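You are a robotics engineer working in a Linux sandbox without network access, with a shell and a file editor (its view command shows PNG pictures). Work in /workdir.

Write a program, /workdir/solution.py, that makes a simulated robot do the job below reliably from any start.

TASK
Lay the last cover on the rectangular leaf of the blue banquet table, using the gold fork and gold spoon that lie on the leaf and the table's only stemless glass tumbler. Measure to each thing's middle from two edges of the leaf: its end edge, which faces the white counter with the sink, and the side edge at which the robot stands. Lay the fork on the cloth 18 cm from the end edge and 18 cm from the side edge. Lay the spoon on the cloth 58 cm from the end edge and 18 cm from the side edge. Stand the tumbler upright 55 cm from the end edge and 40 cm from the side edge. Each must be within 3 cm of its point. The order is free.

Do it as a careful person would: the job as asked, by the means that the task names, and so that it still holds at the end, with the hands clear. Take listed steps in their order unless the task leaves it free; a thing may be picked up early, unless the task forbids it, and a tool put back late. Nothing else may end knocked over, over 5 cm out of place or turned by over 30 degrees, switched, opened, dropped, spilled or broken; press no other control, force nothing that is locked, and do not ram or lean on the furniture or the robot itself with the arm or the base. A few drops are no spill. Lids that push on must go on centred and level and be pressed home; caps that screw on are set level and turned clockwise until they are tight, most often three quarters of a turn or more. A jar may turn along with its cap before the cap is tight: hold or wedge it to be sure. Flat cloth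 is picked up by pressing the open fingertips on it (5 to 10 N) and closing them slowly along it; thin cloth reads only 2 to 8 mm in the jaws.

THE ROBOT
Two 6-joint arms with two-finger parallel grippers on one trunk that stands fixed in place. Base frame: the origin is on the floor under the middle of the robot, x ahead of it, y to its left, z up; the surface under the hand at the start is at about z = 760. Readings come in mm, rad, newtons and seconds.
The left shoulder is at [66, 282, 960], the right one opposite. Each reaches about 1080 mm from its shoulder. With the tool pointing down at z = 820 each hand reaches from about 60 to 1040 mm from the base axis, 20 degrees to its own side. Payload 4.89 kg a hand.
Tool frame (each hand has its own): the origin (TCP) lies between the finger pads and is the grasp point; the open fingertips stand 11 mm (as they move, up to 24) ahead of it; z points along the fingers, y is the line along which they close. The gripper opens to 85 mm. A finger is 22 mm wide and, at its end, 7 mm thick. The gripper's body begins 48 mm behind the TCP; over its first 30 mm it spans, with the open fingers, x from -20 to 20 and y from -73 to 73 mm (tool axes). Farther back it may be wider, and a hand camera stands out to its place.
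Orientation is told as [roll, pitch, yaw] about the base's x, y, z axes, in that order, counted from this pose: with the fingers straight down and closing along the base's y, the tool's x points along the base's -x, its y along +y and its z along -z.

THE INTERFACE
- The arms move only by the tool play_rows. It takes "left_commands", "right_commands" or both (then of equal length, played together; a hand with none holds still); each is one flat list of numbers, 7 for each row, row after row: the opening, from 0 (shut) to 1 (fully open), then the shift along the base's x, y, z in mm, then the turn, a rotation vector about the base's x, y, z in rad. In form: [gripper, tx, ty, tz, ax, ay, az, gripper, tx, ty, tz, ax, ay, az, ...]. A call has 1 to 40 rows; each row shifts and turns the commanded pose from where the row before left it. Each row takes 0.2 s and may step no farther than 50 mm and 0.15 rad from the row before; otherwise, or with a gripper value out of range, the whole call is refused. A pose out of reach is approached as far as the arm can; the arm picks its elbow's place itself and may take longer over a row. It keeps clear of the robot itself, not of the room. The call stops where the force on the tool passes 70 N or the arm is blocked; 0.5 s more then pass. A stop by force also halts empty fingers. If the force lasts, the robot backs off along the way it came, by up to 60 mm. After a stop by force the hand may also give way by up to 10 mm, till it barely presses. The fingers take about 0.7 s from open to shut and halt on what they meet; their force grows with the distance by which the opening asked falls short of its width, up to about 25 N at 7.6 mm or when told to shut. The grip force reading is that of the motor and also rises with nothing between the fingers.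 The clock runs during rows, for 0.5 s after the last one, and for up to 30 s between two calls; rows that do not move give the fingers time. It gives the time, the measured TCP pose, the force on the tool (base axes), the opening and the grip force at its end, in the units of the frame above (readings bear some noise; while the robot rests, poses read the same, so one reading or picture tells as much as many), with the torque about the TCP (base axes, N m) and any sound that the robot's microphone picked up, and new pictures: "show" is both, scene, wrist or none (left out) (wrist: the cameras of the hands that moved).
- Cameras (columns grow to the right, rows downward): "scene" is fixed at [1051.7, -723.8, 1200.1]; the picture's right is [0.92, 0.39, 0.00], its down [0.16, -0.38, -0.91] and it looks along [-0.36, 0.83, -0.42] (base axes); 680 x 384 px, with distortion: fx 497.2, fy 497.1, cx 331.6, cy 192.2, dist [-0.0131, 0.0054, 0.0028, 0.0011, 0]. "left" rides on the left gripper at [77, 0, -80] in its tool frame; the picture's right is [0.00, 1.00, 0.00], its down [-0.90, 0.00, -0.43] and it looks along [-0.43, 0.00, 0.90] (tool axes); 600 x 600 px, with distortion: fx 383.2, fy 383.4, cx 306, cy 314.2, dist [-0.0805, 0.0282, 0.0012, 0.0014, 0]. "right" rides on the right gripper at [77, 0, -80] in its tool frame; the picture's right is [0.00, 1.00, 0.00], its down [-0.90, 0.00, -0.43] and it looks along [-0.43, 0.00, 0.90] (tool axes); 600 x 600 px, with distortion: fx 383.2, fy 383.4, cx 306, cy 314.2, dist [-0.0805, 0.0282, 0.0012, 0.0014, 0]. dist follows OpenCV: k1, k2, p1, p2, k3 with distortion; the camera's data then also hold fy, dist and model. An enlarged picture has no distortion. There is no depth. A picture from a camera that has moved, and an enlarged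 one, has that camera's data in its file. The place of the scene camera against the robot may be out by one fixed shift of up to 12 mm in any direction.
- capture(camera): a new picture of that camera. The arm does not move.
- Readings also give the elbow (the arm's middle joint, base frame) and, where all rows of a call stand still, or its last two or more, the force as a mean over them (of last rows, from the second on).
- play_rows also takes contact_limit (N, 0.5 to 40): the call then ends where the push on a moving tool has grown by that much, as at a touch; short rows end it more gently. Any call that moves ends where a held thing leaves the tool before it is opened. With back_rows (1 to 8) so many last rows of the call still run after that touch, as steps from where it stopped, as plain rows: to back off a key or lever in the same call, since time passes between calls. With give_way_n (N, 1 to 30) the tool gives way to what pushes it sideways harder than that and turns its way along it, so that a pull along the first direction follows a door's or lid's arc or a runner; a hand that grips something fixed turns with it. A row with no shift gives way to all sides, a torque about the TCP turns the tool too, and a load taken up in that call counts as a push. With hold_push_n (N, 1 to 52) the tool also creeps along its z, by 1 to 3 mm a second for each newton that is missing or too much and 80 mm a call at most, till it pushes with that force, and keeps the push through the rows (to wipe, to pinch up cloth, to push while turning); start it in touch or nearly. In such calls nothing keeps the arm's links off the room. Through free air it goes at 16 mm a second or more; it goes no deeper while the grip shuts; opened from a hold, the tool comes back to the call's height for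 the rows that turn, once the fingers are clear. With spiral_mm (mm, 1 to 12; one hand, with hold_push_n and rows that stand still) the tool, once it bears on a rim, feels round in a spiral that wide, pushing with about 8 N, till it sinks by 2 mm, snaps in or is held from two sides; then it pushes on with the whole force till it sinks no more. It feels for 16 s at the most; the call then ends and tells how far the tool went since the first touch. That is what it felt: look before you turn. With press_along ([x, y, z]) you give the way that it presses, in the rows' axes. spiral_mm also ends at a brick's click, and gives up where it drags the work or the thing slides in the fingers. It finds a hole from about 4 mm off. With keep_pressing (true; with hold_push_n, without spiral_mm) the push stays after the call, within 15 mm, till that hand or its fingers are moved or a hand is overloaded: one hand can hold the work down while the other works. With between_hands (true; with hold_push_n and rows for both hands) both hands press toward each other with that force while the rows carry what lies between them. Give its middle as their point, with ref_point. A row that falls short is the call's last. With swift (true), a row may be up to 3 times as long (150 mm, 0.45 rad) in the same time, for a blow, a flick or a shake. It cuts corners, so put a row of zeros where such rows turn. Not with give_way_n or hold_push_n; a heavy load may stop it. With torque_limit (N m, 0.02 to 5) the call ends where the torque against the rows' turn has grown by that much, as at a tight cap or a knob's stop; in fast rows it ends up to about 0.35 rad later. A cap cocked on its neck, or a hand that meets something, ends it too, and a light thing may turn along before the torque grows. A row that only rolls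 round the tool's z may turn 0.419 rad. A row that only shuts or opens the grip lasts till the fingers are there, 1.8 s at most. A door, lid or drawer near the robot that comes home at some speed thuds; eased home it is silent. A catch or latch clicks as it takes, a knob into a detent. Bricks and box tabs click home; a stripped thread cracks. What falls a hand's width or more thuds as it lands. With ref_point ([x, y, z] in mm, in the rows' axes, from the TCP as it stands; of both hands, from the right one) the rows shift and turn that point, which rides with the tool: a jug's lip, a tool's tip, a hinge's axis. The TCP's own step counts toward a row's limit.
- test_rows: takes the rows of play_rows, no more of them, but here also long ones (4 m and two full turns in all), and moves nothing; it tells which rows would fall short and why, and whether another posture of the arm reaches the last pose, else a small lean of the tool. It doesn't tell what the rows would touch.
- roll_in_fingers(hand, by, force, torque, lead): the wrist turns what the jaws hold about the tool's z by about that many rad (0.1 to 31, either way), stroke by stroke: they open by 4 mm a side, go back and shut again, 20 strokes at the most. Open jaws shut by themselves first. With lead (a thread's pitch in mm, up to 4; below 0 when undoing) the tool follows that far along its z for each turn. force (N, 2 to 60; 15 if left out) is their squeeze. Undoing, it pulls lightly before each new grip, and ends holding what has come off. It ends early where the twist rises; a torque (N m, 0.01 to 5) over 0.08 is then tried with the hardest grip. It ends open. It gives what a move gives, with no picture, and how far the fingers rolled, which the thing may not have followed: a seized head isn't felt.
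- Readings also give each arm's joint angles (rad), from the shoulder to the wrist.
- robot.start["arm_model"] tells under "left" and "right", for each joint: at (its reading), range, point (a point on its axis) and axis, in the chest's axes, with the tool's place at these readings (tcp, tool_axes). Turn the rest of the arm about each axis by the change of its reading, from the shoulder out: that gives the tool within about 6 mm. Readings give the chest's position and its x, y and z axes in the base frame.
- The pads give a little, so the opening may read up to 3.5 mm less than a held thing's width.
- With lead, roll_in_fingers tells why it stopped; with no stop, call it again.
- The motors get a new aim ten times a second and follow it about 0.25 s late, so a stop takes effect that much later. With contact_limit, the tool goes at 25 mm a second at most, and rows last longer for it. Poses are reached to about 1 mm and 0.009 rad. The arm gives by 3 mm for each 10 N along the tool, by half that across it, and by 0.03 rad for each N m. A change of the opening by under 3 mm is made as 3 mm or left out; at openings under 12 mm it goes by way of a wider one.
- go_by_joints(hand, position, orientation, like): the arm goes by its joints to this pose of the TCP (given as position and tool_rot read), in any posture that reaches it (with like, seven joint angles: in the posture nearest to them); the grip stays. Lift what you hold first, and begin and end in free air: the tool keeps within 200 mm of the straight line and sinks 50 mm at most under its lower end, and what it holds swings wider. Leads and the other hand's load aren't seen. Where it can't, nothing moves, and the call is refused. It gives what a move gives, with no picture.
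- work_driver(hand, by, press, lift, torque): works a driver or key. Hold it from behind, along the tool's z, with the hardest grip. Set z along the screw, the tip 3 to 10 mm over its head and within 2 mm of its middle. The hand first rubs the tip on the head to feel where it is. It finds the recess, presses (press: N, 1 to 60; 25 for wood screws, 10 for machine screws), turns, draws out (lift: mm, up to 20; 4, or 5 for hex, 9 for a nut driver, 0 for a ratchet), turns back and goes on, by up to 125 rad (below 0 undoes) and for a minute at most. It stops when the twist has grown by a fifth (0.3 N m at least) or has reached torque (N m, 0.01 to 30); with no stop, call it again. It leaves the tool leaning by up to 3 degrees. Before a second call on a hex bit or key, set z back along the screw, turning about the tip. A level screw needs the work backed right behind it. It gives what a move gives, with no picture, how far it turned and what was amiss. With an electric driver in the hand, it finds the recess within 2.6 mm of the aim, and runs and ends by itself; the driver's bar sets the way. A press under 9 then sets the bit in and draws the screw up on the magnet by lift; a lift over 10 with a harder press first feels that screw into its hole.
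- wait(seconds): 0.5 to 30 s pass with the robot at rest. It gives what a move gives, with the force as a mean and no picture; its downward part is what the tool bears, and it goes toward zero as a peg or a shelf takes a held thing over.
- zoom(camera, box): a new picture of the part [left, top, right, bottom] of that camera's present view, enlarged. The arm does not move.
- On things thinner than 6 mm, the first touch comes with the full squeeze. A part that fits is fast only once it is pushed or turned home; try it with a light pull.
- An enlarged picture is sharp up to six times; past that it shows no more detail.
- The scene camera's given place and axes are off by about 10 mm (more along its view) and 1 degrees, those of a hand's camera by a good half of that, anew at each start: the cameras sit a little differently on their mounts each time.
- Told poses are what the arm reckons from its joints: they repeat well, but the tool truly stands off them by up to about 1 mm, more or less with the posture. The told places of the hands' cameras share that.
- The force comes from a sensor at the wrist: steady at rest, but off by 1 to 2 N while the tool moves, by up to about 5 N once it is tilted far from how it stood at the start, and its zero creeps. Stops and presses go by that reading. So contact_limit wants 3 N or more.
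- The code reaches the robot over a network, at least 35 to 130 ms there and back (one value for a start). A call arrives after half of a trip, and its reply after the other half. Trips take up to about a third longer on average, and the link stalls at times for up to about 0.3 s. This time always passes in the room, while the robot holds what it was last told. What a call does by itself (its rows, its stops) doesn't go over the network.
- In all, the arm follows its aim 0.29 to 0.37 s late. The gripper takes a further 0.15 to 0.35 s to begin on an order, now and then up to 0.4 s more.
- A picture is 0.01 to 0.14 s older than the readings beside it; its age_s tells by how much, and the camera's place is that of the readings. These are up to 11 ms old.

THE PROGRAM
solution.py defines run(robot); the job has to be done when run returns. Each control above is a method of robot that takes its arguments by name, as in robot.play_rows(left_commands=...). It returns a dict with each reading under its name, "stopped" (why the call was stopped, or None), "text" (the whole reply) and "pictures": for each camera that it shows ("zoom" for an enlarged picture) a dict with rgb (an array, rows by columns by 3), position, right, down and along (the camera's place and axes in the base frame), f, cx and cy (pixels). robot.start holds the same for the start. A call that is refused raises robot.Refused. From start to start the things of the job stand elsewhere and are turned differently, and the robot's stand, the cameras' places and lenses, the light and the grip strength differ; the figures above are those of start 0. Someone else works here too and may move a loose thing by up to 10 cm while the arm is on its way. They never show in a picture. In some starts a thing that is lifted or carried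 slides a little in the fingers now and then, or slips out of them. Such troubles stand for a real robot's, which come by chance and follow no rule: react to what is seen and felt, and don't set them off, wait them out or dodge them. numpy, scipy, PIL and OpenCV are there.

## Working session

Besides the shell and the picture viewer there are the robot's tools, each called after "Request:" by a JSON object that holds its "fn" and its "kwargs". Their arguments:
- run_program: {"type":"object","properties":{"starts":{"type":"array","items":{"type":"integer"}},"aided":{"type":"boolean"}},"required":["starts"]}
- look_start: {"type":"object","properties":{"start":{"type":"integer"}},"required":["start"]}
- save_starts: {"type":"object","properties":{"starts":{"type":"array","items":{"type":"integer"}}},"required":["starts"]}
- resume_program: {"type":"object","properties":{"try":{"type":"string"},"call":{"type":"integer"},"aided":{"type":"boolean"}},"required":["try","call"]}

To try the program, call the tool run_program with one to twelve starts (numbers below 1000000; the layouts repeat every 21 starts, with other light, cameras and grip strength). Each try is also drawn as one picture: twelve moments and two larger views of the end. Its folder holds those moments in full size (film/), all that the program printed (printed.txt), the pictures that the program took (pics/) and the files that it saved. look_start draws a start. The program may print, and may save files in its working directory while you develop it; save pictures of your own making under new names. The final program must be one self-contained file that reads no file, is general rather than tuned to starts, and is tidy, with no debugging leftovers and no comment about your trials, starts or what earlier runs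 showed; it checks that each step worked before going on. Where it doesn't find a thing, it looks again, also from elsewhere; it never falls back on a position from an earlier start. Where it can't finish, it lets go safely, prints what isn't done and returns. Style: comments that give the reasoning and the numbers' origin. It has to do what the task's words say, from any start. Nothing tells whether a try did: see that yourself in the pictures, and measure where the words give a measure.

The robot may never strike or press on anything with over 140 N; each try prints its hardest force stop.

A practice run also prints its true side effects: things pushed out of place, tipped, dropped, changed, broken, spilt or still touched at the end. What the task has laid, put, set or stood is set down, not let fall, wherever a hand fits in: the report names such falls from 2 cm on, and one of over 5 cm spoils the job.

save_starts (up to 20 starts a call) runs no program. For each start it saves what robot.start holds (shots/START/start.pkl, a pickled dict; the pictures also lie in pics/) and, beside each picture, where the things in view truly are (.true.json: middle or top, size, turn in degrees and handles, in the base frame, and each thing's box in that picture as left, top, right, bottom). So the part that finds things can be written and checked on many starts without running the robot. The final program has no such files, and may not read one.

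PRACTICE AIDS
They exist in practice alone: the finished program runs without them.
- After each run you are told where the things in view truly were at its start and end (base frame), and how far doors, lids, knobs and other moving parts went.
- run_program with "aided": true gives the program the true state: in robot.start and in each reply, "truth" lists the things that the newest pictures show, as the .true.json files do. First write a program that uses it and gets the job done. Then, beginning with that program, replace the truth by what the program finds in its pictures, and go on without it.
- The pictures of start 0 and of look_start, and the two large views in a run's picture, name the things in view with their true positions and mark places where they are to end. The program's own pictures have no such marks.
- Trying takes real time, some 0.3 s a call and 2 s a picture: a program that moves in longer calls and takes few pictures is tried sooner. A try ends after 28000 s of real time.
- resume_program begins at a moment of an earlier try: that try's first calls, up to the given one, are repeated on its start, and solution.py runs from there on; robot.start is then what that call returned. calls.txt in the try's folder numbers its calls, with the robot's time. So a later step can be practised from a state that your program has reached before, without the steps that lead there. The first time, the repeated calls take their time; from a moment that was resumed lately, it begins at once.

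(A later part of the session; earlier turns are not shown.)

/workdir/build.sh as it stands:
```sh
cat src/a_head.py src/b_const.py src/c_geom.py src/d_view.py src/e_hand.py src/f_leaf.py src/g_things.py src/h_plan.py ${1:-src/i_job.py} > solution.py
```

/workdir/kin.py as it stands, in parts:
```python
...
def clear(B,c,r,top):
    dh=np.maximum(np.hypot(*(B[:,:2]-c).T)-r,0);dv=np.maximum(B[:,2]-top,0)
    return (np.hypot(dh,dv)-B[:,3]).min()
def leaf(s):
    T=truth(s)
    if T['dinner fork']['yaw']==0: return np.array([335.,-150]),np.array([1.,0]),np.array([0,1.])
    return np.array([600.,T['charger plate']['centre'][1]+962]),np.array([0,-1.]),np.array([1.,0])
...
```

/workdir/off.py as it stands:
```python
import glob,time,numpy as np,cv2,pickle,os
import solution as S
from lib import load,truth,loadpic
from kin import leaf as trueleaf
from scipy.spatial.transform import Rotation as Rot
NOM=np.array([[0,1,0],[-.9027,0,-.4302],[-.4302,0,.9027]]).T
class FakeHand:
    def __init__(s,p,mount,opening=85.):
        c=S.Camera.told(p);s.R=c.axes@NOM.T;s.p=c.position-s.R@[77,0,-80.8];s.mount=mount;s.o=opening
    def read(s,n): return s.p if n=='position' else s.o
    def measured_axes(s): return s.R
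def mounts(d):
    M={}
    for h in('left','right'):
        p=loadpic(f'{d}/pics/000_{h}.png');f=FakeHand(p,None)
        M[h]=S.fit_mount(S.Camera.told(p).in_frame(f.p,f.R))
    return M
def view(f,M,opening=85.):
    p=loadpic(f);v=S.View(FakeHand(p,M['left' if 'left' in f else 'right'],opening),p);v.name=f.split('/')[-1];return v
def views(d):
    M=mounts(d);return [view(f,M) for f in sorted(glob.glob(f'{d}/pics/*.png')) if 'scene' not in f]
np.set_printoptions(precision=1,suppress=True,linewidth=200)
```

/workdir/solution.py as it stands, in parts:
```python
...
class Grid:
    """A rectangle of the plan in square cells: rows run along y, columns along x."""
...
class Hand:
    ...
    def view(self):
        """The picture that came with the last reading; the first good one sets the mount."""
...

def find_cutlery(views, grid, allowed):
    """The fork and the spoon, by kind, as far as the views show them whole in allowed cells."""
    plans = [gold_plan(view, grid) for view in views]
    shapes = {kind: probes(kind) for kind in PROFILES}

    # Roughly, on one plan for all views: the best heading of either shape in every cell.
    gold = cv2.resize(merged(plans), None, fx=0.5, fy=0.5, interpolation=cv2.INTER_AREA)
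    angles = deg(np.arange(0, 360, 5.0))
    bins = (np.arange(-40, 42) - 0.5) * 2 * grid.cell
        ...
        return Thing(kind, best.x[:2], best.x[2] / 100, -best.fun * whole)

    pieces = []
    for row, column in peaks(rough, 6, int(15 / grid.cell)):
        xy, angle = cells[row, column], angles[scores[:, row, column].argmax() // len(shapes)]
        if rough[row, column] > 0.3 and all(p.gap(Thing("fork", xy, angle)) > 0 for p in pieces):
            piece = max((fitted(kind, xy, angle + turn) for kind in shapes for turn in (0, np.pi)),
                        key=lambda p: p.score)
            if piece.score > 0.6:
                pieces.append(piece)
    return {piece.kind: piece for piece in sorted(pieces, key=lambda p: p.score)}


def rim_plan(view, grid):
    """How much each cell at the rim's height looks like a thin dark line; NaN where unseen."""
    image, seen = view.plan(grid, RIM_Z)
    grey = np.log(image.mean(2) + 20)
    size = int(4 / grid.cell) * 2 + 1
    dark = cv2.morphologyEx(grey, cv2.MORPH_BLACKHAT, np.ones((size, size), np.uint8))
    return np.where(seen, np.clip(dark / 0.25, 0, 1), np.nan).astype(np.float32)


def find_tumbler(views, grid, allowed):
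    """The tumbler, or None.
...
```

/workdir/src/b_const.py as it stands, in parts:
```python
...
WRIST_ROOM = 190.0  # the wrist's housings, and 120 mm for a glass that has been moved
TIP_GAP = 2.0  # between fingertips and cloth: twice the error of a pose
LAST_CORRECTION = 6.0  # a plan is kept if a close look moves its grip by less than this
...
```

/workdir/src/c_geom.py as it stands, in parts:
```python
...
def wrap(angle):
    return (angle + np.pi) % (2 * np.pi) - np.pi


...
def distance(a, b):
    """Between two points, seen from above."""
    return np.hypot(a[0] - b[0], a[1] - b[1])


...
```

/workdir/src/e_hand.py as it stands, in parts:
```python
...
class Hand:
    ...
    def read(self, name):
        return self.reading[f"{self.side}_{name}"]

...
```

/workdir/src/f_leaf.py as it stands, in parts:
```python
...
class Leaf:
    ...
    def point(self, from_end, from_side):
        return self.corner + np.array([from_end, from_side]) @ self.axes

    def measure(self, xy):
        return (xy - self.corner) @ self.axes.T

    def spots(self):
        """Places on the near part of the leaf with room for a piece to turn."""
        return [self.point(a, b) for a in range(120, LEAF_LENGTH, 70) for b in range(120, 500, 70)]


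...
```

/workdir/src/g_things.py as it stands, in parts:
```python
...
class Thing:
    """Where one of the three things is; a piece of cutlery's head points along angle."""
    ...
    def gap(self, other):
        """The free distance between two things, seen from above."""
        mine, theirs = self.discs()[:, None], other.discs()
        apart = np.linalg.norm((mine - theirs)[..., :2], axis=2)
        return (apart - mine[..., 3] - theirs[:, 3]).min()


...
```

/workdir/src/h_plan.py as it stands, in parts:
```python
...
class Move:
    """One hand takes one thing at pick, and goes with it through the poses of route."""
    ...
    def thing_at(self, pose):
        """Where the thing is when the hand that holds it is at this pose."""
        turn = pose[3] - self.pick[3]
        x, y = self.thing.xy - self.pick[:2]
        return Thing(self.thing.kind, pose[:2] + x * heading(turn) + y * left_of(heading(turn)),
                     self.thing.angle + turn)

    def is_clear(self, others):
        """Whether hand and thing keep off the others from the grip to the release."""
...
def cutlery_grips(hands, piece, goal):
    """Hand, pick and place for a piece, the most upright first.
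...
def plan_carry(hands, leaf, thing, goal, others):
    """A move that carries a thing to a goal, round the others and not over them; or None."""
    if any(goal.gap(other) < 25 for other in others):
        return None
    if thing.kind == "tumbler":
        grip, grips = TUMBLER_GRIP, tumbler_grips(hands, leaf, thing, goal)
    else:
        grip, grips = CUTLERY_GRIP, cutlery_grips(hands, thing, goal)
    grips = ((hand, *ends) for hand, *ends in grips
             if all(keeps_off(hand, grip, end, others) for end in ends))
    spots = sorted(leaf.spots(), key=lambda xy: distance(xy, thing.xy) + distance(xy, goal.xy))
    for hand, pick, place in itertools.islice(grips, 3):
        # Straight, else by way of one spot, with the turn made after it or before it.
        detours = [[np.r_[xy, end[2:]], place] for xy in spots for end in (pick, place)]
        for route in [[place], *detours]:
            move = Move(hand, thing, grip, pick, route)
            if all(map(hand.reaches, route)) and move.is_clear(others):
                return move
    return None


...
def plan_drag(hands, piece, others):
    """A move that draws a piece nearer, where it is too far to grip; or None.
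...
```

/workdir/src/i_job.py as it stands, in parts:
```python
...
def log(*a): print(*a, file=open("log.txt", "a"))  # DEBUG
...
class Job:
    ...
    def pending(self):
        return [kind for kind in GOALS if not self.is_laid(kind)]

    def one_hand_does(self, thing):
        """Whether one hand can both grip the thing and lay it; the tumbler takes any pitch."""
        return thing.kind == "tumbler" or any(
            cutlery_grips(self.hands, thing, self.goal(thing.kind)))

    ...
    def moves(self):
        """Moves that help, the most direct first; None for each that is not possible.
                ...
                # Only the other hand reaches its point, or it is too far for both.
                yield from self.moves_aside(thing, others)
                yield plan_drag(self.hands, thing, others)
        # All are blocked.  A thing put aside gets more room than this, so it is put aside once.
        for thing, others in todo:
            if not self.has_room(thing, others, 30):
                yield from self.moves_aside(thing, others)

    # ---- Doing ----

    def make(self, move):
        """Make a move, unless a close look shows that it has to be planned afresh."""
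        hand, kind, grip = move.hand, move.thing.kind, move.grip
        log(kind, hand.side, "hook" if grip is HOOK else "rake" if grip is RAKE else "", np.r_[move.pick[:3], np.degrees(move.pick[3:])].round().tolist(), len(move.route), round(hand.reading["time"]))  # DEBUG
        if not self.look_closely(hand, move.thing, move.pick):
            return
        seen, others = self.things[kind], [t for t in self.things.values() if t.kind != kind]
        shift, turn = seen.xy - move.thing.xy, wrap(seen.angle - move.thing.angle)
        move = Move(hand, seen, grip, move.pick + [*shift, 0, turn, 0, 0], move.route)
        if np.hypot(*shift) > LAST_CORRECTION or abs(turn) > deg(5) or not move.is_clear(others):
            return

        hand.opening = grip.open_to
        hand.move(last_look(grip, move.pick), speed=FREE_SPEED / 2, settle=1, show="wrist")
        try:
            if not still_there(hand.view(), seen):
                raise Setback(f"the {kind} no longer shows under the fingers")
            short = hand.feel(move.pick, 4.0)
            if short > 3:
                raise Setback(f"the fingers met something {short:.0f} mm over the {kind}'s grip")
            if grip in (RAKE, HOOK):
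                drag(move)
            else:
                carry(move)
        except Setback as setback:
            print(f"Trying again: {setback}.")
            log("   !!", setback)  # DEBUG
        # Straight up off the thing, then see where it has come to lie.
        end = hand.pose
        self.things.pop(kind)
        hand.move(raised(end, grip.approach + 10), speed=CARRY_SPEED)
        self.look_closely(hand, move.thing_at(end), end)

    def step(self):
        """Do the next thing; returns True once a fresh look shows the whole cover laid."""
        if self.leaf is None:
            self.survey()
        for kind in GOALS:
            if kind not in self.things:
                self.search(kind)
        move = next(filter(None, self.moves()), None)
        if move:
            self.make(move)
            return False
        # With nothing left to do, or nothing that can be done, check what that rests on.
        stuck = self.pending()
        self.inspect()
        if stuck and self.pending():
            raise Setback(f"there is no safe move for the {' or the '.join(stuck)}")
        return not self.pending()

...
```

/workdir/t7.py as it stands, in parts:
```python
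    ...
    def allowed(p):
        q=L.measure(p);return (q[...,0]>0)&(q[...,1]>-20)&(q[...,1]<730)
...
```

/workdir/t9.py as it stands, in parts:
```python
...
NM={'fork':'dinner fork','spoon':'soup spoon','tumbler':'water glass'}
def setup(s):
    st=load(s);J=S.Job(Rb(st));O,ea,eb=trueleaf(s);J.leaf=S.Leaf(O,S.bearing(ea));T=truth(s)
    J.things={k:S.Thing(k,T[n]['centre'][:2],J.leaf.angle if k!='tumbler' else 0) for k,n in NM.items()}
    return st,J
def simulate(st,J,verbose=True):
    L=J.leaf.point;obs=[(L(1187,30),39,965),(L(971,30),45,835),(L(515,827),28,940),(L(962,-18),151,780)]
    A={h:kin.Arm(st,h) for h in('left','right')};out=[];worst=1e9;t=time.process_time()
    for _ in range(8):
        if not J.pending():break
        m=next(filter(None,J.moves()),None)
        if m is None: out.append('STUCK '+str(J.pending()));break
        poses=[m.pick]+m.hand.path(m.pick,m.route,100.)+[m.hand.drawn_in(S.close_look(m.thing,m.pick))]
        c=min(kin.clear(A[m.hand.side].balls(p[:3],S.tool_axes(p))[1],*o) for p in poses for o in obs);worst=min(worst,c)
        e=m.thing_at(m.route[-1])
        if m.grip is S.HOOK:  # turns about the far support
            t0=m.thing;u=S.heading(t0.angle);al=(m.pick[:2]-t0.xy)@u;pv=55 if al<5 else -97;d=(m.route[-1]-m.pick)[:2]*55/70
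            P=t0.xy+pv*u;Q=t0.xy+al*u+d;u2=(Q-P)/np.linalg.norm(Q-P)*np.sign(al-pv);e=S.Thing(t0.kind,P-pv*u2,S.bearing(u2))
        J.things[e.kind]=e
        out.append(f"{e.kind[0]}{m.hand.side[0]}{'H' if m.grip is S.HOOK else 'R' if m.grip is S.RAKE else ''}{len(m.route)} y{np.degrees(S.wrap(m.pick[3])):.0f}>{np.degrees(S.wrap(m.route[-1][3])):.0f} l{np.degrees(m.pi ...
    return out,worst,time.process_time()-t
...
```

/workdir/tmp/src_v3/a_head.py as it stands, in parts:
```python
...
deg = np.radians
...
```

```bash
cd /workdir && python3 - <<'EOF'
s=open('src/i_job.py').read()
a=s.index('    def one_hand_does(self, thing):');b=s.index('    # ---- Doing ----')
s=s[:a]+'''    def one_hand_takes(self, thing, place):
        """Whether one hand can both grip a thing and set it down; the tumbler takes any pitch."""
        return thing.kind == "tumbler" or any(cutlery_grips(self.hands, thing, place))

    def moves_aside(self, thing, others):
        """Moves to spots that are in nothing's way, the nearest first."""
        if not self.one_hand_takes(thing, thing):
            return
        taken = others + [self.goal(other.kind) for other in others]
        for xy in sorted(self.leaf.spots(), key=lambda xy: distance(xy, thing.xy)):
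            aside = Thing(thing.kind, xy, thing.angle)
            if (all(aside.gap(other) > 1.5 * FINGER_ROOM for other in taken)
                    and self.one_hand_takes(aside, self.goal(thing.kind))):
                move = plan_carry(self.hands, self.leaf, thing, aside, others)
                if move:
                    yield move

    def move_for(self, thing, others):
        """A move that takes a thing to its point, or to where one hand can do that; or None."""
        goal = self.goal(thing.kind)
        if self.one_hand_takes(thing, goal):
            return plan_carry(self.hands, self.leaf, thing, goal, others)
        return next(self.moves_aside(thing, others), None) or plan_drag(self.hands, thing, others)

    def besides(self, *things):
        return [other for other in self.things.values() if other not in things]

    def next_move(self):
        """The move to make now, or None.

        The tumbler comes last, so that no hand has to work beside it once it stands.
        """
        todo = [self.things[kind] for kind in self.pending() if kind in self.things]
        for thing in todo:
            move = self.move_for(thing, self.besides(thing))
            if move:
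                return move
        # All are blocked, so one thing is put aside to where it lets another go.
        for thing in todo:
            for blocker in self.besides(thing):
                rest = self.besides(thing, blocker)
                if self.move_for(thing, rest):
                    for move in self.moves_aside(blocker, self.besides(blocker)):
                        if self.move_for(thing, [move.thing_at(move.route[-1]), *rest]):
                            return move
        return None

'''+s[b:]
s=s.replace("        move = next(filter(None, self.moves()), None)\n","        move = self.next_move()\n")
old='''        seen, others = self.things[kind], [t for t in self.things.values() if t.kind != kind]
        shift, turn = seen.xy - move.thing.xy, wrap(seen.angle - move.thing.angle)
        move = Move(hand, seen, grip, move.pick + [*shift, 0, turn, 0, 0], move.route)
        if np.hypot(*shift) > LAST_CORRECTION or abs(turn) > deg(5) or not move.is_clear(others):
            return
'''
assert old in s
s=s.replace(old,'''        seen = self.things[kind]
        shift, turn = seen.xy - move.thing.xy, wrap(seen.angle - move.thing.angle)
        move = Move(hand, seen, grip, move.pick + [*shift, 0, turn, 0, 0], move.route)
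        as_planned = np.hypot(*shift) < LAST_CORRECTION and abs(turn) < deg(5)
        if not (as_planned and move.is_clear(self.besides(seen))):
            return
''')
open('src/i_job.py','w').write(s)
def sub(path, old, new):
    s=open(path).read()
    assert s.count(old)==1,(path,old,s.count(old))
    open(path,'w').write(s.replace(old,new))
sub('src/h_plan.py','goal.gap(other) < 25 for','goal.gap(other) < FINGER_ROOM for')
sub('src/b_const.py','TIP_GAP = 2.0','FINGER_ROOM = 25.0  # beside a thing that is set down, for a finger that opens\nTIP_GAP = 2.0')
sub('t9.py','m=next(filter(None,J.moves()),None)','m=J.next_move()')
EOF
sh build.sh; python3 t9.py | cut -c1-120
cat > t12.py <<'EOF'
# offline: crowded random arrangements, to find plans that get stuck although all is in reach
from t9 import *
import sys
rng=np.random.default_rng(int(sys.argv[1]));tot=bad=0
for rep in range(int(sys.argv[2])):
    s=rng.choice([0,1,4,7]);st,J=setup(s)
    while True:
        T={k:S.Thing(k,J.leaf.point(rng.uniform(200,700),rng.uniform(20,400) if k!='tumbler' else rng.uniform(200,450)),J.leaf.angle+rng.uniform(-1,1)*(k!='tumbler')) for k in NM}
        L=list(T.values())
        if all(a.gap(b)>10 for a in L for b in L if a is not b) and all(min(S.distance(t.xy,h.base) for h in J.hands)<1000 for t in L):break
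    J.things=dict(T);o,w,tm=simulate(st,J);tot+=1;fail=bool(J.pending());bad+=fail
    if w<35 or fail or len(o)>4 or tm>6: print(s,{k[0]:(*J.leaf.measure(t.xy).round().tolist(),round(np.degrees(t.angle-J.leaf.angle))) for k,t in T.items()},f'{tm:.1f}s',' | '.join(x.split()[0]+' '+x.split()[-1] for x in o),flush=True)
print(tot,bad)
EOF
(timeout 500 python3 t12.py 1 80 > tmp/a.txt 2>&1 &  timeout 500 python3 t11.py fork,spoon,tumbler '[2,7,13,15,16,17]' 8 > tmp/b.txt 2>&1; wait); cat tmp/a.txt tmp/b.txt
```

```text
0 0.2s fl1 y-90>0 l9 p15 c438 | sr1 y-90>0 l0 p0 c224 | tr1 y8>20 l0 p25 c110
1 0.3s flR1 y0>0 l0 p38 c390 | fl1 y-90>0 l12 p0 c431 | sr1 y-90>0 l0 p0 c225 | tr1 y10>22 l0 p30 c118
2 0.6s flR1 y0>0 l0 p35 c388 | fl2 y-90>0 l12 p10 c434 | sl1 y-90>0 l0 p0 c232 | tr1 y-10>20 l0 p25 c134
3 0.3s fl1 y-90>0 l12 p30 c467 | sr1 y-90>0 l0 p0 c224 | tr1 y-56>20 l0 p25 c144
4 0.2s fl2 y-90>0 l0 p0 c234 | sl1 y-90>0 l0 p0 c232 | tr1 y-53>25 l0 p35 c107
5 0.2s fl1 y-90>0 l0 p5 c407 | sr1 y-90>0 l0 p0 c224 | tr1 y-16>22 l0 p30 c92
6 0.2s fl1 y-90>0 l0 p0 c472 | sr1 y-90>0 l0 p0 c214 | tr1 y-18>25 l0 p35 c121
7 0.7s sl2 y0>90 l-6 p0 c243 | fr1 y0>90 l0 p0 c412 | tl1 y12>-12 l0 p45 c43
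8 0.2s fl1 y-90>0 l12 p0 c409 | sr1 y-90>0 l0 p0 c220 | tr1 y-1>25 l0 p35 c134
9 0.2s fl1 y-90>0 l0 p0 c497 | sr1 y-90>0 l0 p0 c154 | tr1 y-27>22 l0 p30 c109
10 0.2s fl1 y-90>0 l0 p0 c377 | sr1 y-90>0 l0 p0 c226 | tr1 y-35>25 l0 p35 c116
11 0.2s fl1 y-90>0 l0 p0 c487 | sr1 y-90>0 l0 p0 c197 | tr1 y-52>25 l0 p35 c112
12 0.2s fl1 y-90>0 l12 p25 c409 | sr1 y-90>0 l0 p0 c225 | tr1 y-11>22 l0 p30 c138
13 0.2s fl1 y0>90 l0 p0 c363 | sl1 y0>90 l-6 p0 c243 | tl1 y36>-12 l0 p40 c114
14 0.2s fl2 y-90>0 l0 p0 c213 | sr1 y-90>0 l0 p0 c224 | tr1 y-56>20 l0 p25 c151
15 0.2s fl1 y-90>0 l0 p0 c508 | sr1 y-90>0 l0 p0 c225 | tr1 y-4>22 l0 p30 c73
16 4.5s frR1 y0>0 l0 p25 c183 | fl2 y-90>0 l9 p30 c351 | sl1 y-90>0 l0 p0 c232 | tr1 y-5>22 l0 p35 c126
17 0.2s fl1 y-90>0 l0 p0 c412 | sl1 y-90>0 l3 p10 c218 | tr1 y-54>25 l0 p35 c84
18 0.2s fl1 y-90>0 l3 p0 c455 | sr1 y-90>0 l0 p0 c225 | tr1 y-5>22 l0 p30 c103
19 0.2s fl1 y-90>0 l0 p0 c469 | sr1 y-90>0 l0 p0 c223 | tr1 y-43>20 l0 p25 c112
20 0.2s fl1 y-90>0 l0 p0 c331 | sl1 y-90>0 l0 p0 c232 | tr1 y-15>25 l0 p45 c94
1 {'f': (675.0, 75.0, 51), 's': (356.0, 181.0, 38), 't': (405.0, 337.0, 0)} 5.2s sl1 c232 | tr1 c197 | sr1 c189 | fl1 c139 | sr1 c189
7 {'f': (616.0, 44.0, 37), 's': (282.0, 163.0, -21), 't': (546.0, 245.0, 0)} 5.4s tl1 c239 | sl1 c243 | sl1 c243 | fr2 c195 | sl1 c243
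0 {'f': (516.0, 328.0, -18), 's': (472.0, 95.0, 57), 't': (322.0, 264.0, 0)} 6.7s flR1 c350 | tl1 c496 | fl2 c382 | sr1 c224 | tr1 c226
7 {'f': (582.0, 285.0, -43), 's': (388.0, 180.0, 19), 't': (428.0, 347.0, 0)} 6.5s sr1 c226 | fl2 c305 | sr1 c218 | tl1 c239
0 {'f': (686.0, 128.0, 28), 's': (421.0, 100.0, 46), 't': (208.0, 276.0, 0)} 9.4s tr1 c171 | sl1 c376 | fl2 c153 | sl1 c227
4 {'f': (679.0, 383.0, 34), 's': (536.0, 341.0, 50), 't': (211.0, 230.0, 0)} 2.9s sl2 c218 | tl1 c380 | tl1 c357 | fl1 c322 | tl1 c357
0 {'f': (659.0, 345.0, -32), 's': (283.0, 368.0, -39), 't': (579.0, 278.0, 0)} 18.7s tl1 c323 | fr2 c192 | fl1 c396 | sl2 c213 | tr1 c226
0 {'f': (589.0, 373.0, 43), 's': (268.0, 321.0, 20), 't': (411.0, 206.0, 0)} 11.2s tl1 c430 | sl2 c232 | tl1 c420 | fr1 c215 | tr1 c226
4 {'f': (516.0, 331.0, 50), 's': (281.0, 332.0, 32), 't': (322.0, 274.0, 0)} 11.2s tl2 c517 | sl2 c232 | fl1 c385 | tl1 c380
0 {'f': (614.0, 382.0, 37), 's': (426.0, 335.0, 26), 't': (460.0, 246.0, 0)} 8.7s tl2 c401 | fr2 c202 | sl1 c213 | tl1 c380
80 0
2 fork [1078.   50.] 1083 -10 1.0s sl1 c232 | STUCK 'tumbler']
2 fork [965. -45.] 980 -3 6.2s sl1 c232 | fr1 c202 | fl1 c443 | tr1 c134
7 tumbler [1198.  504.] 1141 0 0.8s sl2 c243 | fr1 c412 | STUCK ['tumbler']
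7 tumbler [1154.  530.] 1100 0 0.8s sl2 c243 | fr1 c412 | STUCK ['tumbler']
7 tumbler [1112.  531.] 1058 0 0.6s sl2 c243 | fr1 c412 | tl1 c-7
7 tumbler [1158.  398.] 1098 0 0.8s sl2 c243 | fr1 c412 | STUCK ['tumbler']
7 tumbler [1180.  438.] 1120 0 0.8s sl2 c243 | fr1 c412 | STUCK ['tumbler']
13 tumbler [1166.  470.] 1107 0 0.3s fl1 c363 | sl1 c243 | STUCK ['tumbler']
13 tumbler [1160.  432.] 1100 0 0.3s fl1 c363 | sl1 c243 | STUCK ['tumbler']
15 spoon [660. 272.] 618 -7 10.2s tr1 c73 | fl1 c508 | sl1 c232 | fl1 c546
16 fork [1043.  -47.] 1052 -10 12.4s frH1 c113 | frH1 c153 | frR1 c174 | fl2 c375 | sl1 c232 | tr1 c126
16 spoon [901. -55.] 917 9 6.4s sr1 c208 | fr1 c146 | fl1 c505 | tr1 c126
16 tumbler [1147. -294.] 1094 0 5.0s frR1 c183 | fl2 c351 | sl1 c232 | STUCK ['tumbler']
16 tumbler [1167. -353.] 1109 0 4.9s frR1 c183 | fl2 c351 | sl1 c232 | STUCK ['tumbler']
17 tumbler [ 869. -523.] 816 0 0.2s fl1 c412 | sl1 c218 | tr1 c24
123 9
```

```bash
cd /workdir && for d in runs/01[0126]_*; do echo "$(basename $d): $(cat $d/printed.txt | sed 's/Trying again: //; s/stopped: stopped in row [0-9]* (\(left\|right\) hand)//; s/; the commanded.*//' | tr '\n' '|')"; done; python3 - <<'EOF'
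import glob,re,ast,numpy as np
for d in sorted(glob.glob('/workdir/runs/01[0126]_*')):
    try: L=open(d+'/log.txt').read().splitlines()
    except: continue
    pos={};held=set();ev=[];cur=None
    for l in L:
        if re.match('(fork|spoon|tumbler)',l): cur=l.split()[0];drag='rake' in l or 'hook' in l
        if 'on closing' in l and float(l.split()[3])>3 and not(cur=='tumbler' and float(l.split()[3])<73): held.add(cur)
        if 'last look' in l and drag and float(l.split()[-1])>.4: held.add(cur)
        if l.strip().startswith('saw'):
            for k,v in ast.literal_eval(l.strip()[4:]).items():
                p=np.array(v[0])
                if k in pos and k not in held and 25<np.linalg.norm(p-pos[k])<160: ev.append((k,(p-pos[k]).round().tolist(),'during',cur))
                pos[k]=p;held.discard(k)
    if ev: print(d[-8:],ev)
EOF
```

```text
010_start105: leaf [599.3 465.4] -90.05|leaf [599.2 465.4] -90.06|  saw {'spoon': ([322.8, 14.3], 0, 0.87), 'fork': ([471.8, 343.1], 0, 0.91), 'tumbler': ([767.4, 261.8], 90, 1.99)}|fork left  [938.0, -3.0, 792.0, 270.0, 12.0, 10.0] 1 19|  saw {'fork': ([471.7, 340.9], 0, 0.82)}|  saw {'fork': ([179.5, 181.8], 91, 0.88)}|spoon right  [613.0, 143.0, 787.0, 270.0, 0.0, 0.0] 1 15|  saw {'spoon': ([320.4, 12.3], 0, 0.93)}|  saw {'spoon': ([580.8, 182.1], 90, 0.9)}|tumbler right  [860.0, -302.0, 844.0, 8.0, 0.0, 25.0] 1 74|  saw {'tumbler': ([767.6, 261.6], 90, 1.0)}|  saw {'tumbler': ([550.6, 400.3], 90, 1.0)}|  saw {'fork': ([180.5, 181.1], 91, 0.88)}|  saw {'spoon': ([580.4, 183.1], 90, 0.92), 'tumbler': ([550.5, 400.8], 90, 1.0)}|Done: the fork is 1 mm from its point.|Done: the spoon is 3 mm from its point.|Done: the tumbler is 1 mm from its point.|
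010_start106: leaf [598.4 516.1] -90.05|leaf [598.4 516.1] -90.04|  saw {'fork': ([290.8, 473.2], 0, 0.85), 'spoon': ([469.4, 138.1], 0, 0.92), 'tumbler': ([779.1, 312.7], 90, 2.62)}|fork left hook [1086.0, 225.0, 788.0, 360.0, 0.0, 40.0] 1 17|  saw {'fork': ([292.1, 472.1], 0, 0.84)}|  saw {'fork': ([291.0, 412.7], 0, 0.85)}|fork left  [1007.0, 228.0, 792.0, 270.0, 12.0, 10.0] 1 38|  saw {'fork': ([292.8, 413.5], 0, 0.86)}|  saw {'fork': ([178.6, 180.7], 90, 0.87)}|spoon right  [736.0, 47.0, 787.0, 270.0, 0.0, 0.0] 1 12|  saw {'spoon': ([471.1, 137.2], 0, 0.95)}|  saw {'spoon': ([579.5, 180.0], 90, 0.92)}|tumbler right  [910.0, -263.0, 844.0, 10.0, 0.0, 30.0] 1 90|  saw {'tumbler': ([779.3, 312.8], 90, 1.0)}|  saw {'tumbler': ([549.6, 400.9], 90, 1.0)}|  saw {'fork': ([177.7, 180.5], 90, 0.86)}|  saw {'spoon': ([578.8, 179.2], 90, 0.94), 'tumbler': ([549.1, 400.1], 90, 1.0)}|Done: the fork is 2 mm from its point.|Done: the spoon is 1 mm from its point.|Done: the tumbler is 1 mm from its point.|
011_start107: Giving up: row 6 steps farther than a row can; nothing moved.|Not done: the fork is 346 mm from its point.|Not done: the tumbler is 333 mm from its point.|
011_start108: 
011_start109: 
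011_start110: the jaws read 0.0 mm on closing round the fork.|the left hand was : the held thing left the tool|the right hand was : the held thing left the tool|the right hand was : the held thing left the tool|
011_start111: the jaws read 0.0 mm on closing round the fork.|
011_start112: the jaws read 0.0 mm on closing round the spoon.|
011_start113: 
011_start114: the jaws read 0.0 mm on closing round the fork.|
011_start115: the jaws read 0.0 mm on closing round the fork.|
011_start116: the left hand was : the held thing left the tool|the left hand was : the held thing left the tool|the right hand was : the held thing left the tool|the right hand was : the held thing left the tool|the fingers met something 16 mm over the tumbler's grip.|
012_start117: the fork no longer shows under the fingers.|the right hand was : the held thing left the tool|Giving up: no safe move is left.|Not done: the fork is 429 mm from its point.|Not done: the tumbler is 317 mm from its point.|
012_start118: the jaws read 0.0 mm on closing round the spoon.|
012_start119: 
012_start120: the spoon no longer shows under the fingers.|
012_start121: the fork no longer shows under the fingers.|
012_start122: 
012_start123: 
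012_start124: 
012_start125: 
012_start127: 
012_start128: 
012_start129: 
016_start107: the fork no longer shows under the fingers.|
016_start117: the fork no longer shows under the fingers.|the right hand was : the held thing left the tool|
start108 [('fork', [1.0, -56.0], 'during', 'fork')]Traceback (most recent call last):
  File "<stdin>", line 8, in <module>
ValueError: could not convert string to float: 'read'
```

```bash
cd /workdir && cat > t13.py <<'EOF'
# offline: every saved view alone, all candidates with a score over 0.4 that are not the real pieces
from t9 import *
import re,sys
src=open('solution.py').read().replace('if piece.score > 0.6:','ALL.append(piece)\n            if piece.score > 0.6:')
S.ALL=[];exec(compile(src[src.index('def find_cutlery'):src.index('def rim_plan')],'x','exec'),S.__dict__)
for d in sorted(glob.glob('runs/01[0126]_*'))[int(sys.argv[1])::2]:
    s=int(d.split('start')[1]);st,J=setup(s%21);M=mounts(d);odd=[];T=[]
    for f in sorted(glob.glob(d+'/pics/*.png')):
        if 'scene' in f: continue
        v=view(f,M);c=v.camera
        if c.position[2]<1080: continue
        mid=c.position[:2]+c.axes[:2,2]*(c.position[2]-760)/-c.axes[2,2];g=S.Grid(mid-400,mid+400,1.5);S.ALL.clear()
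        S.find_cutlery([v],g,J.on_leaf);t=S.find_tumbler([v],g,J.near_part)
        odd+=[(v.name[:5],p.kind[0],J.leaf.measure(p.xy).round().tolist(),round(float(p.score),2)) for p in S.ALL if .4<p.score<.72]
        if t and min(S.distance(t.xy,x.xy) for x in (J.things['tumbler'],J.goal('tumbler')))>10: T.append((v.name[:5],J.leaf.measure(t.xy).round().tolist(),round(t.score,2)))
    print(s,odd,T,flush=True)
EOF
(timeout 560 python3 t13.py 0 > tmp/a.txt 2>&1 &  timeout 560 python3 t13.py 1 > tmp/b.txt 2>&1; wait); cat tmp/a.txt tmp/b.txt
```

```text
105 [('005_l', 'f', [468.0, 342.0], 0.69), ('008_l', 'f', [461.0, 341.0], 0.69)] []
107 [('000_l', 's', [388.0, 284.0], 0.5), ('000_l', 'f', [338.0, 277.0], 0.46), ('000_l', 'f', [377.0, 380.0], 0.44), ('000_l', 's', [400.0, 383.0], 0.42)] []
109 [('001_l', 's', [597.0, 213.0], 0.57), ('004_l', 'f', [597.0, 215.0], 0.62), ('008_l', 's', [401.0, 270.0], 0.49), ('008_l', 's', [401.0, 271.0], 0.5), ('008_l', 's', [401.0, 271.0], 0.5), ('008_l', 's', [401.0, 271.0], 0.5)] []
111 [('000_l', 's', [235.0, 214.0], 0.4), ('001_l', 'f', [545.0, 35.0], 0.58), ('001_l', 's', [495.0, 34.0], 0.47), ('001_l', 's', [545.0, 34.0], 0.54), ('002_l', 's', [518.0, 36.0], 0.5), ('002_l', 's', [491.0, 36.0], 0.52), ('004_l', 'f', [548.0, 36.0], 0.58), ('004_l', 'f', [549.0, 37.0], 0.58), ('004_l', 's', [491.0, 37.0], 0.52)] []
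113 [('000_l', 's', [470.0, 69.0], 0.51), ('000_l', 's', [470.0, 70.0], 0.51), ('000_l', 's', [470.0, 70.0], 0.51), ('000_l', 's', [356.0, 356.0], 0.46), ('002_l', 's', [507.0, 72.0], 0.5), ('002_l', 's', [483.0, 73.0], 0.51), ('002_l', 'f', [348.0, 364.0], 0.43), ('002_l', 's', [483.0, 72.0], 0.51), ('004_l', 'f', [547.0, 73.0], 0.56), ('004_l', 'f', [449.0, 372.0], 0.68), ('004_l', 'f', [521.0, 73.0], 0.51), ('004_l', 's', [483.0, 73.0], 0.52), ('004_l', 'f', [552.0, 74.0], 0.56), ('005_l', 'f', [367.0, 741.0], 0.63), ('008_l', 'f', [443.0, 373.0], 0.68)] []
115 [('000_l', 'f', [499.0, 93.0], 0.56), ('000_l', 's', [463.0, 91.0], 0.51), ('001_l', 'f', [441.0, 180.0], 0.59), ('002_l', 'f', [527.0, 92.0], 0.59), ('002_l', 'f', [497.0, 94.0], 0.5), ('002_l', 'f', [527.0, 93.0], 0.59), ('002_l', 's', [461.0, 93.0], 0.51), ('008_l', 's', [381.0, 182.0], 0.54), ('008_l', 'f', [383.0, 182.0], 0.54), ('008_l', 's', [383.0, 182.0], 0.54), ('008_l', 's', [380.0, 182.0], 0.54), ('019_l', 'f', [400.0, 253.0], 0.72)] []
117 [('008_l', 's', [437.0, 366.0], 0.5), ('008_l', 's', [469.0, 369.0], 0.57), ('008_l', 's', [467.0, 368.0], 0.56)] []
119 [('008_l', 'f', [327.0, 50.0], 0.57), ('008_l', 's', [287.0, 51.0], 0.51), ('008_l', 's', [325.0, 51.0], 0.55), ('008_l', 's', [285.0, 51.0], 0.51), ('008_l', 's', [325.0, 51.0], 0.55)] []
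121 [('005_l', 'f', [487.0, 286.0], 0.56), ('005_l', 's', [537.0, 369.0], 0.54), ('005_l', 'f', [491.0, 286.0], 0.56), ('005_l', 's', [429.0, 284.0], 0.51), ('005_l', 'f', [486.0, 286.0], 0.56), ('005_l', 's', [537.0, 369.0], 0.53), ('008_l', 's', [414.0, 283.0], 0.52), ('008_l', 's', [416.0, 284.0], 0.51), ('008_l', 's', [414.0, 282.0], 0.52), ('008_l', 'f', [416.0, 284.0], 0.51)] []
123 [('005_l', 'f', [252.0, 375.0], 0.7)] []
125 [('008_l', 'f', [394.0, 207.0], 0.44), ('008_l', 's', [394.0, 207.0], 0.45), ('008_l', 's', [392.0, 207.0], 0.45)] []
128 [] []
107 [('000_l', 's', [388.0, 284.0], 0.5), ('000_l', 'f', [338.0, 277.0], 0.46), ('000_l', 'f', [377.0, 380.0], 0.44), ('000_l', 's', [400.0, 383.0], 0.42)] []
106 [('008_l', 'f', [252.0, 469.0], 0.56), ('008_l', 'f', [368.0, 139.0], 0.45), ('008_l', 's', [368.0, 137.0], 0.47), ('008_l', 's', [216.0, 464.0], 0.47)] []
108 [('005_l', 'f', [405.0, 190.0], 0.56), ('005_l', 's', [370.0, 190.0], 0.52), ('008_l', 's', [400.0, 190.0], 0.54), ('008_l', 's', [367.0, 189.0], 0.53)] []
110 [('002_l', 'f', [476.0, -0.0], 0.58), ('002_l', 'f', [476.0, -0.0], 0.57), ('002_l', 's', [418.0, 2.0], 0.51), ('002_l', 'f', [474.0, -0.0], 0.58), ('002_l', 'f', [473.0, -1.0], 0.57), ('002_l', 'f', [474.0, -0.0], 0.58), ('004_l', 'f', [473.0, 1.0], 0.57), ('004_l', 'f', [473.0, 0.0], 0.56), ('004_l', 'f', [476.0, 0.0], 0.56), ('005_l', 'f', [369.0, 728.0], 0.68), ('008_l', 's', [430.0, 293.0], 0.58), ('008_l', 's', [428.0, 294.0], 0.58), ('008_l', 's', [430.0, 294.0], 0.59)] []
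112 [('000_r', 's', [365.0, 122.0], 0.51), ('002_l', 'f', [374.0, 128.0], 0.48), ('002_l', 'f', [365.0, 129.0], 0.48)] []
114 [('000_l', 'f', [257.0, 229.0], 0.5), ('000_l', 's', [257.0, 227.0], 0.5), ('000_l', 's', [257.0, 227.0], 0.5), ('000_l', 's', [257.0, 227.0], 0.5), ('002_l', 's', [262.0, 231.0], 0.52), ('002_l', 's', [264.0, 231.0], 0.52), ('002_l', 's', [262.0, 231.0], 0.52), ('009_l', 'f', [329.0, 234.0], 0.7)] []
116 [('004_l', 'f', [610.0, 290.0], 0.58), ('004_l', 'f', [262.0, 330.0], 0.69), ('004_l', 'f', [593.0, 290.0], 0.55), ('004_l', 'f', [608.0, 290.0], 0.58), ('004_l', 's', [542.0, 287.0], 0.52), ('005_l', 'f', [261.0, 330.0], 0.68), ('005_l', 's', [551.0, 288.0], 0.56), ('005_l', 's', [549.0, 288.0], 0.56), ('005_l', 's', [549.0, 289.0], 0.55), ('009_l', 'f', [602.0, 290.0], 0.59), ('009_l', 'f', [604.0, 290.0], 0.59), ('009_l', 'f', [602.0, 290.0], 0.59)] []
118 [('000_l', 's', [184.0, 407.0], 0.49), ('000_l', 's', [185.0, 407.0], 0.49), ('001_l', 's', [446.0, 244.0], 0.54), ('001_l', 's', [183.0, 395.0], 0.45)] []
120 [('005_l', 'f', [366.0, 720.0], 0.7)] []
122 [('002_l', 's', [326.0, 222.0], 0.47), ('002_l', 's', [326.0, 222.0], 0.47), ('002_l', 's', [326.0, 220.0], 0.47), ('004_l', 's', [419.0, 334.0], 0.52), ('008_l', 'f', [399.0, 227.0], 0.68), ('008_l', 's', [442.0, 337.0], 0.59), ('008_l', 's', [422.0, 336.0], 0.53)] []
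124 [('000_l', 'f', [297.0, 198.0], 0.55), ('000_l', 's', [443.0, 22.0], 0.54), ('001_l', 's', [448.0, 23.0], 0.49), ('001_l', 's', [469.0, 23.0], 0.54), ('002_l', 'f', [434.0, 25.0], 0.52), ('002_l', 's', [434.0, 26.0], 0.52), ('002_l', 's', [434.0, 26.0], 0.53), ('003_l', 's', [441.0, 26.0], 0.53)] []
127 [('002_l', 'f', [468.0, 134.0], 0.57), ('002_l', 'f', [470.0, 135.0], 0.56), ('002_l', 'f', [470.0, 134.0], 0.58), ('002_l', 's', [403.0, 134.0], 0.51), ('002_l', 'f', [470.0, 135.0], 0.56), ('002_l', 'f', [470.0, 135.0], 0.56), ('008_l', 'f', [279.0, 471.0], 0.67), ('008_l', 'f', [357.0, 136.0], 0.43)] []
129 [('005_l', 'f', [400.0, 187.0], 0.57), ('005_l', 's', [367.0, 187.0], 0.52), ('008_l', 'f', [238.0, 423.0], 0.66), ('008_l', 's', [367.0, 187.0], 0.52)] []
117 [('002_l', 'f', [481.0, 85.0], 0.54), ('002_l', 'f', [480.0, 83.0], 0.57), ('002_l', 's', [411.0, 83.0], 0.51), ('002_l', 'f', [481.0, 83.0], 0.57), ('002_l', 's', [411.0, 84.0], 0.52), ('008_l', 's', [467.0, 369.0], 0.57), ('008_l', 's', [467.0, 369.0], 0.57)] []
```

```bash
cd /workdir && python3 - <<'EOF'
def sub(path, old, new):
    s=open(path).read()
    assert s.count(old)==1,(path,old,s.count(old))
    open(path,'w').write(s.replace(old,new))
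sub('src/g_things.py','''            if piece.score > 0.6:
''','''            # A perfect fit scores 1, and one that has half of a piece under it 0.5.
            if piece.score > 0.6 and allowed(piece.xy):
''')
EOF
sh build.sh; python3 -c "import solution"
```

```text
(no output)
```

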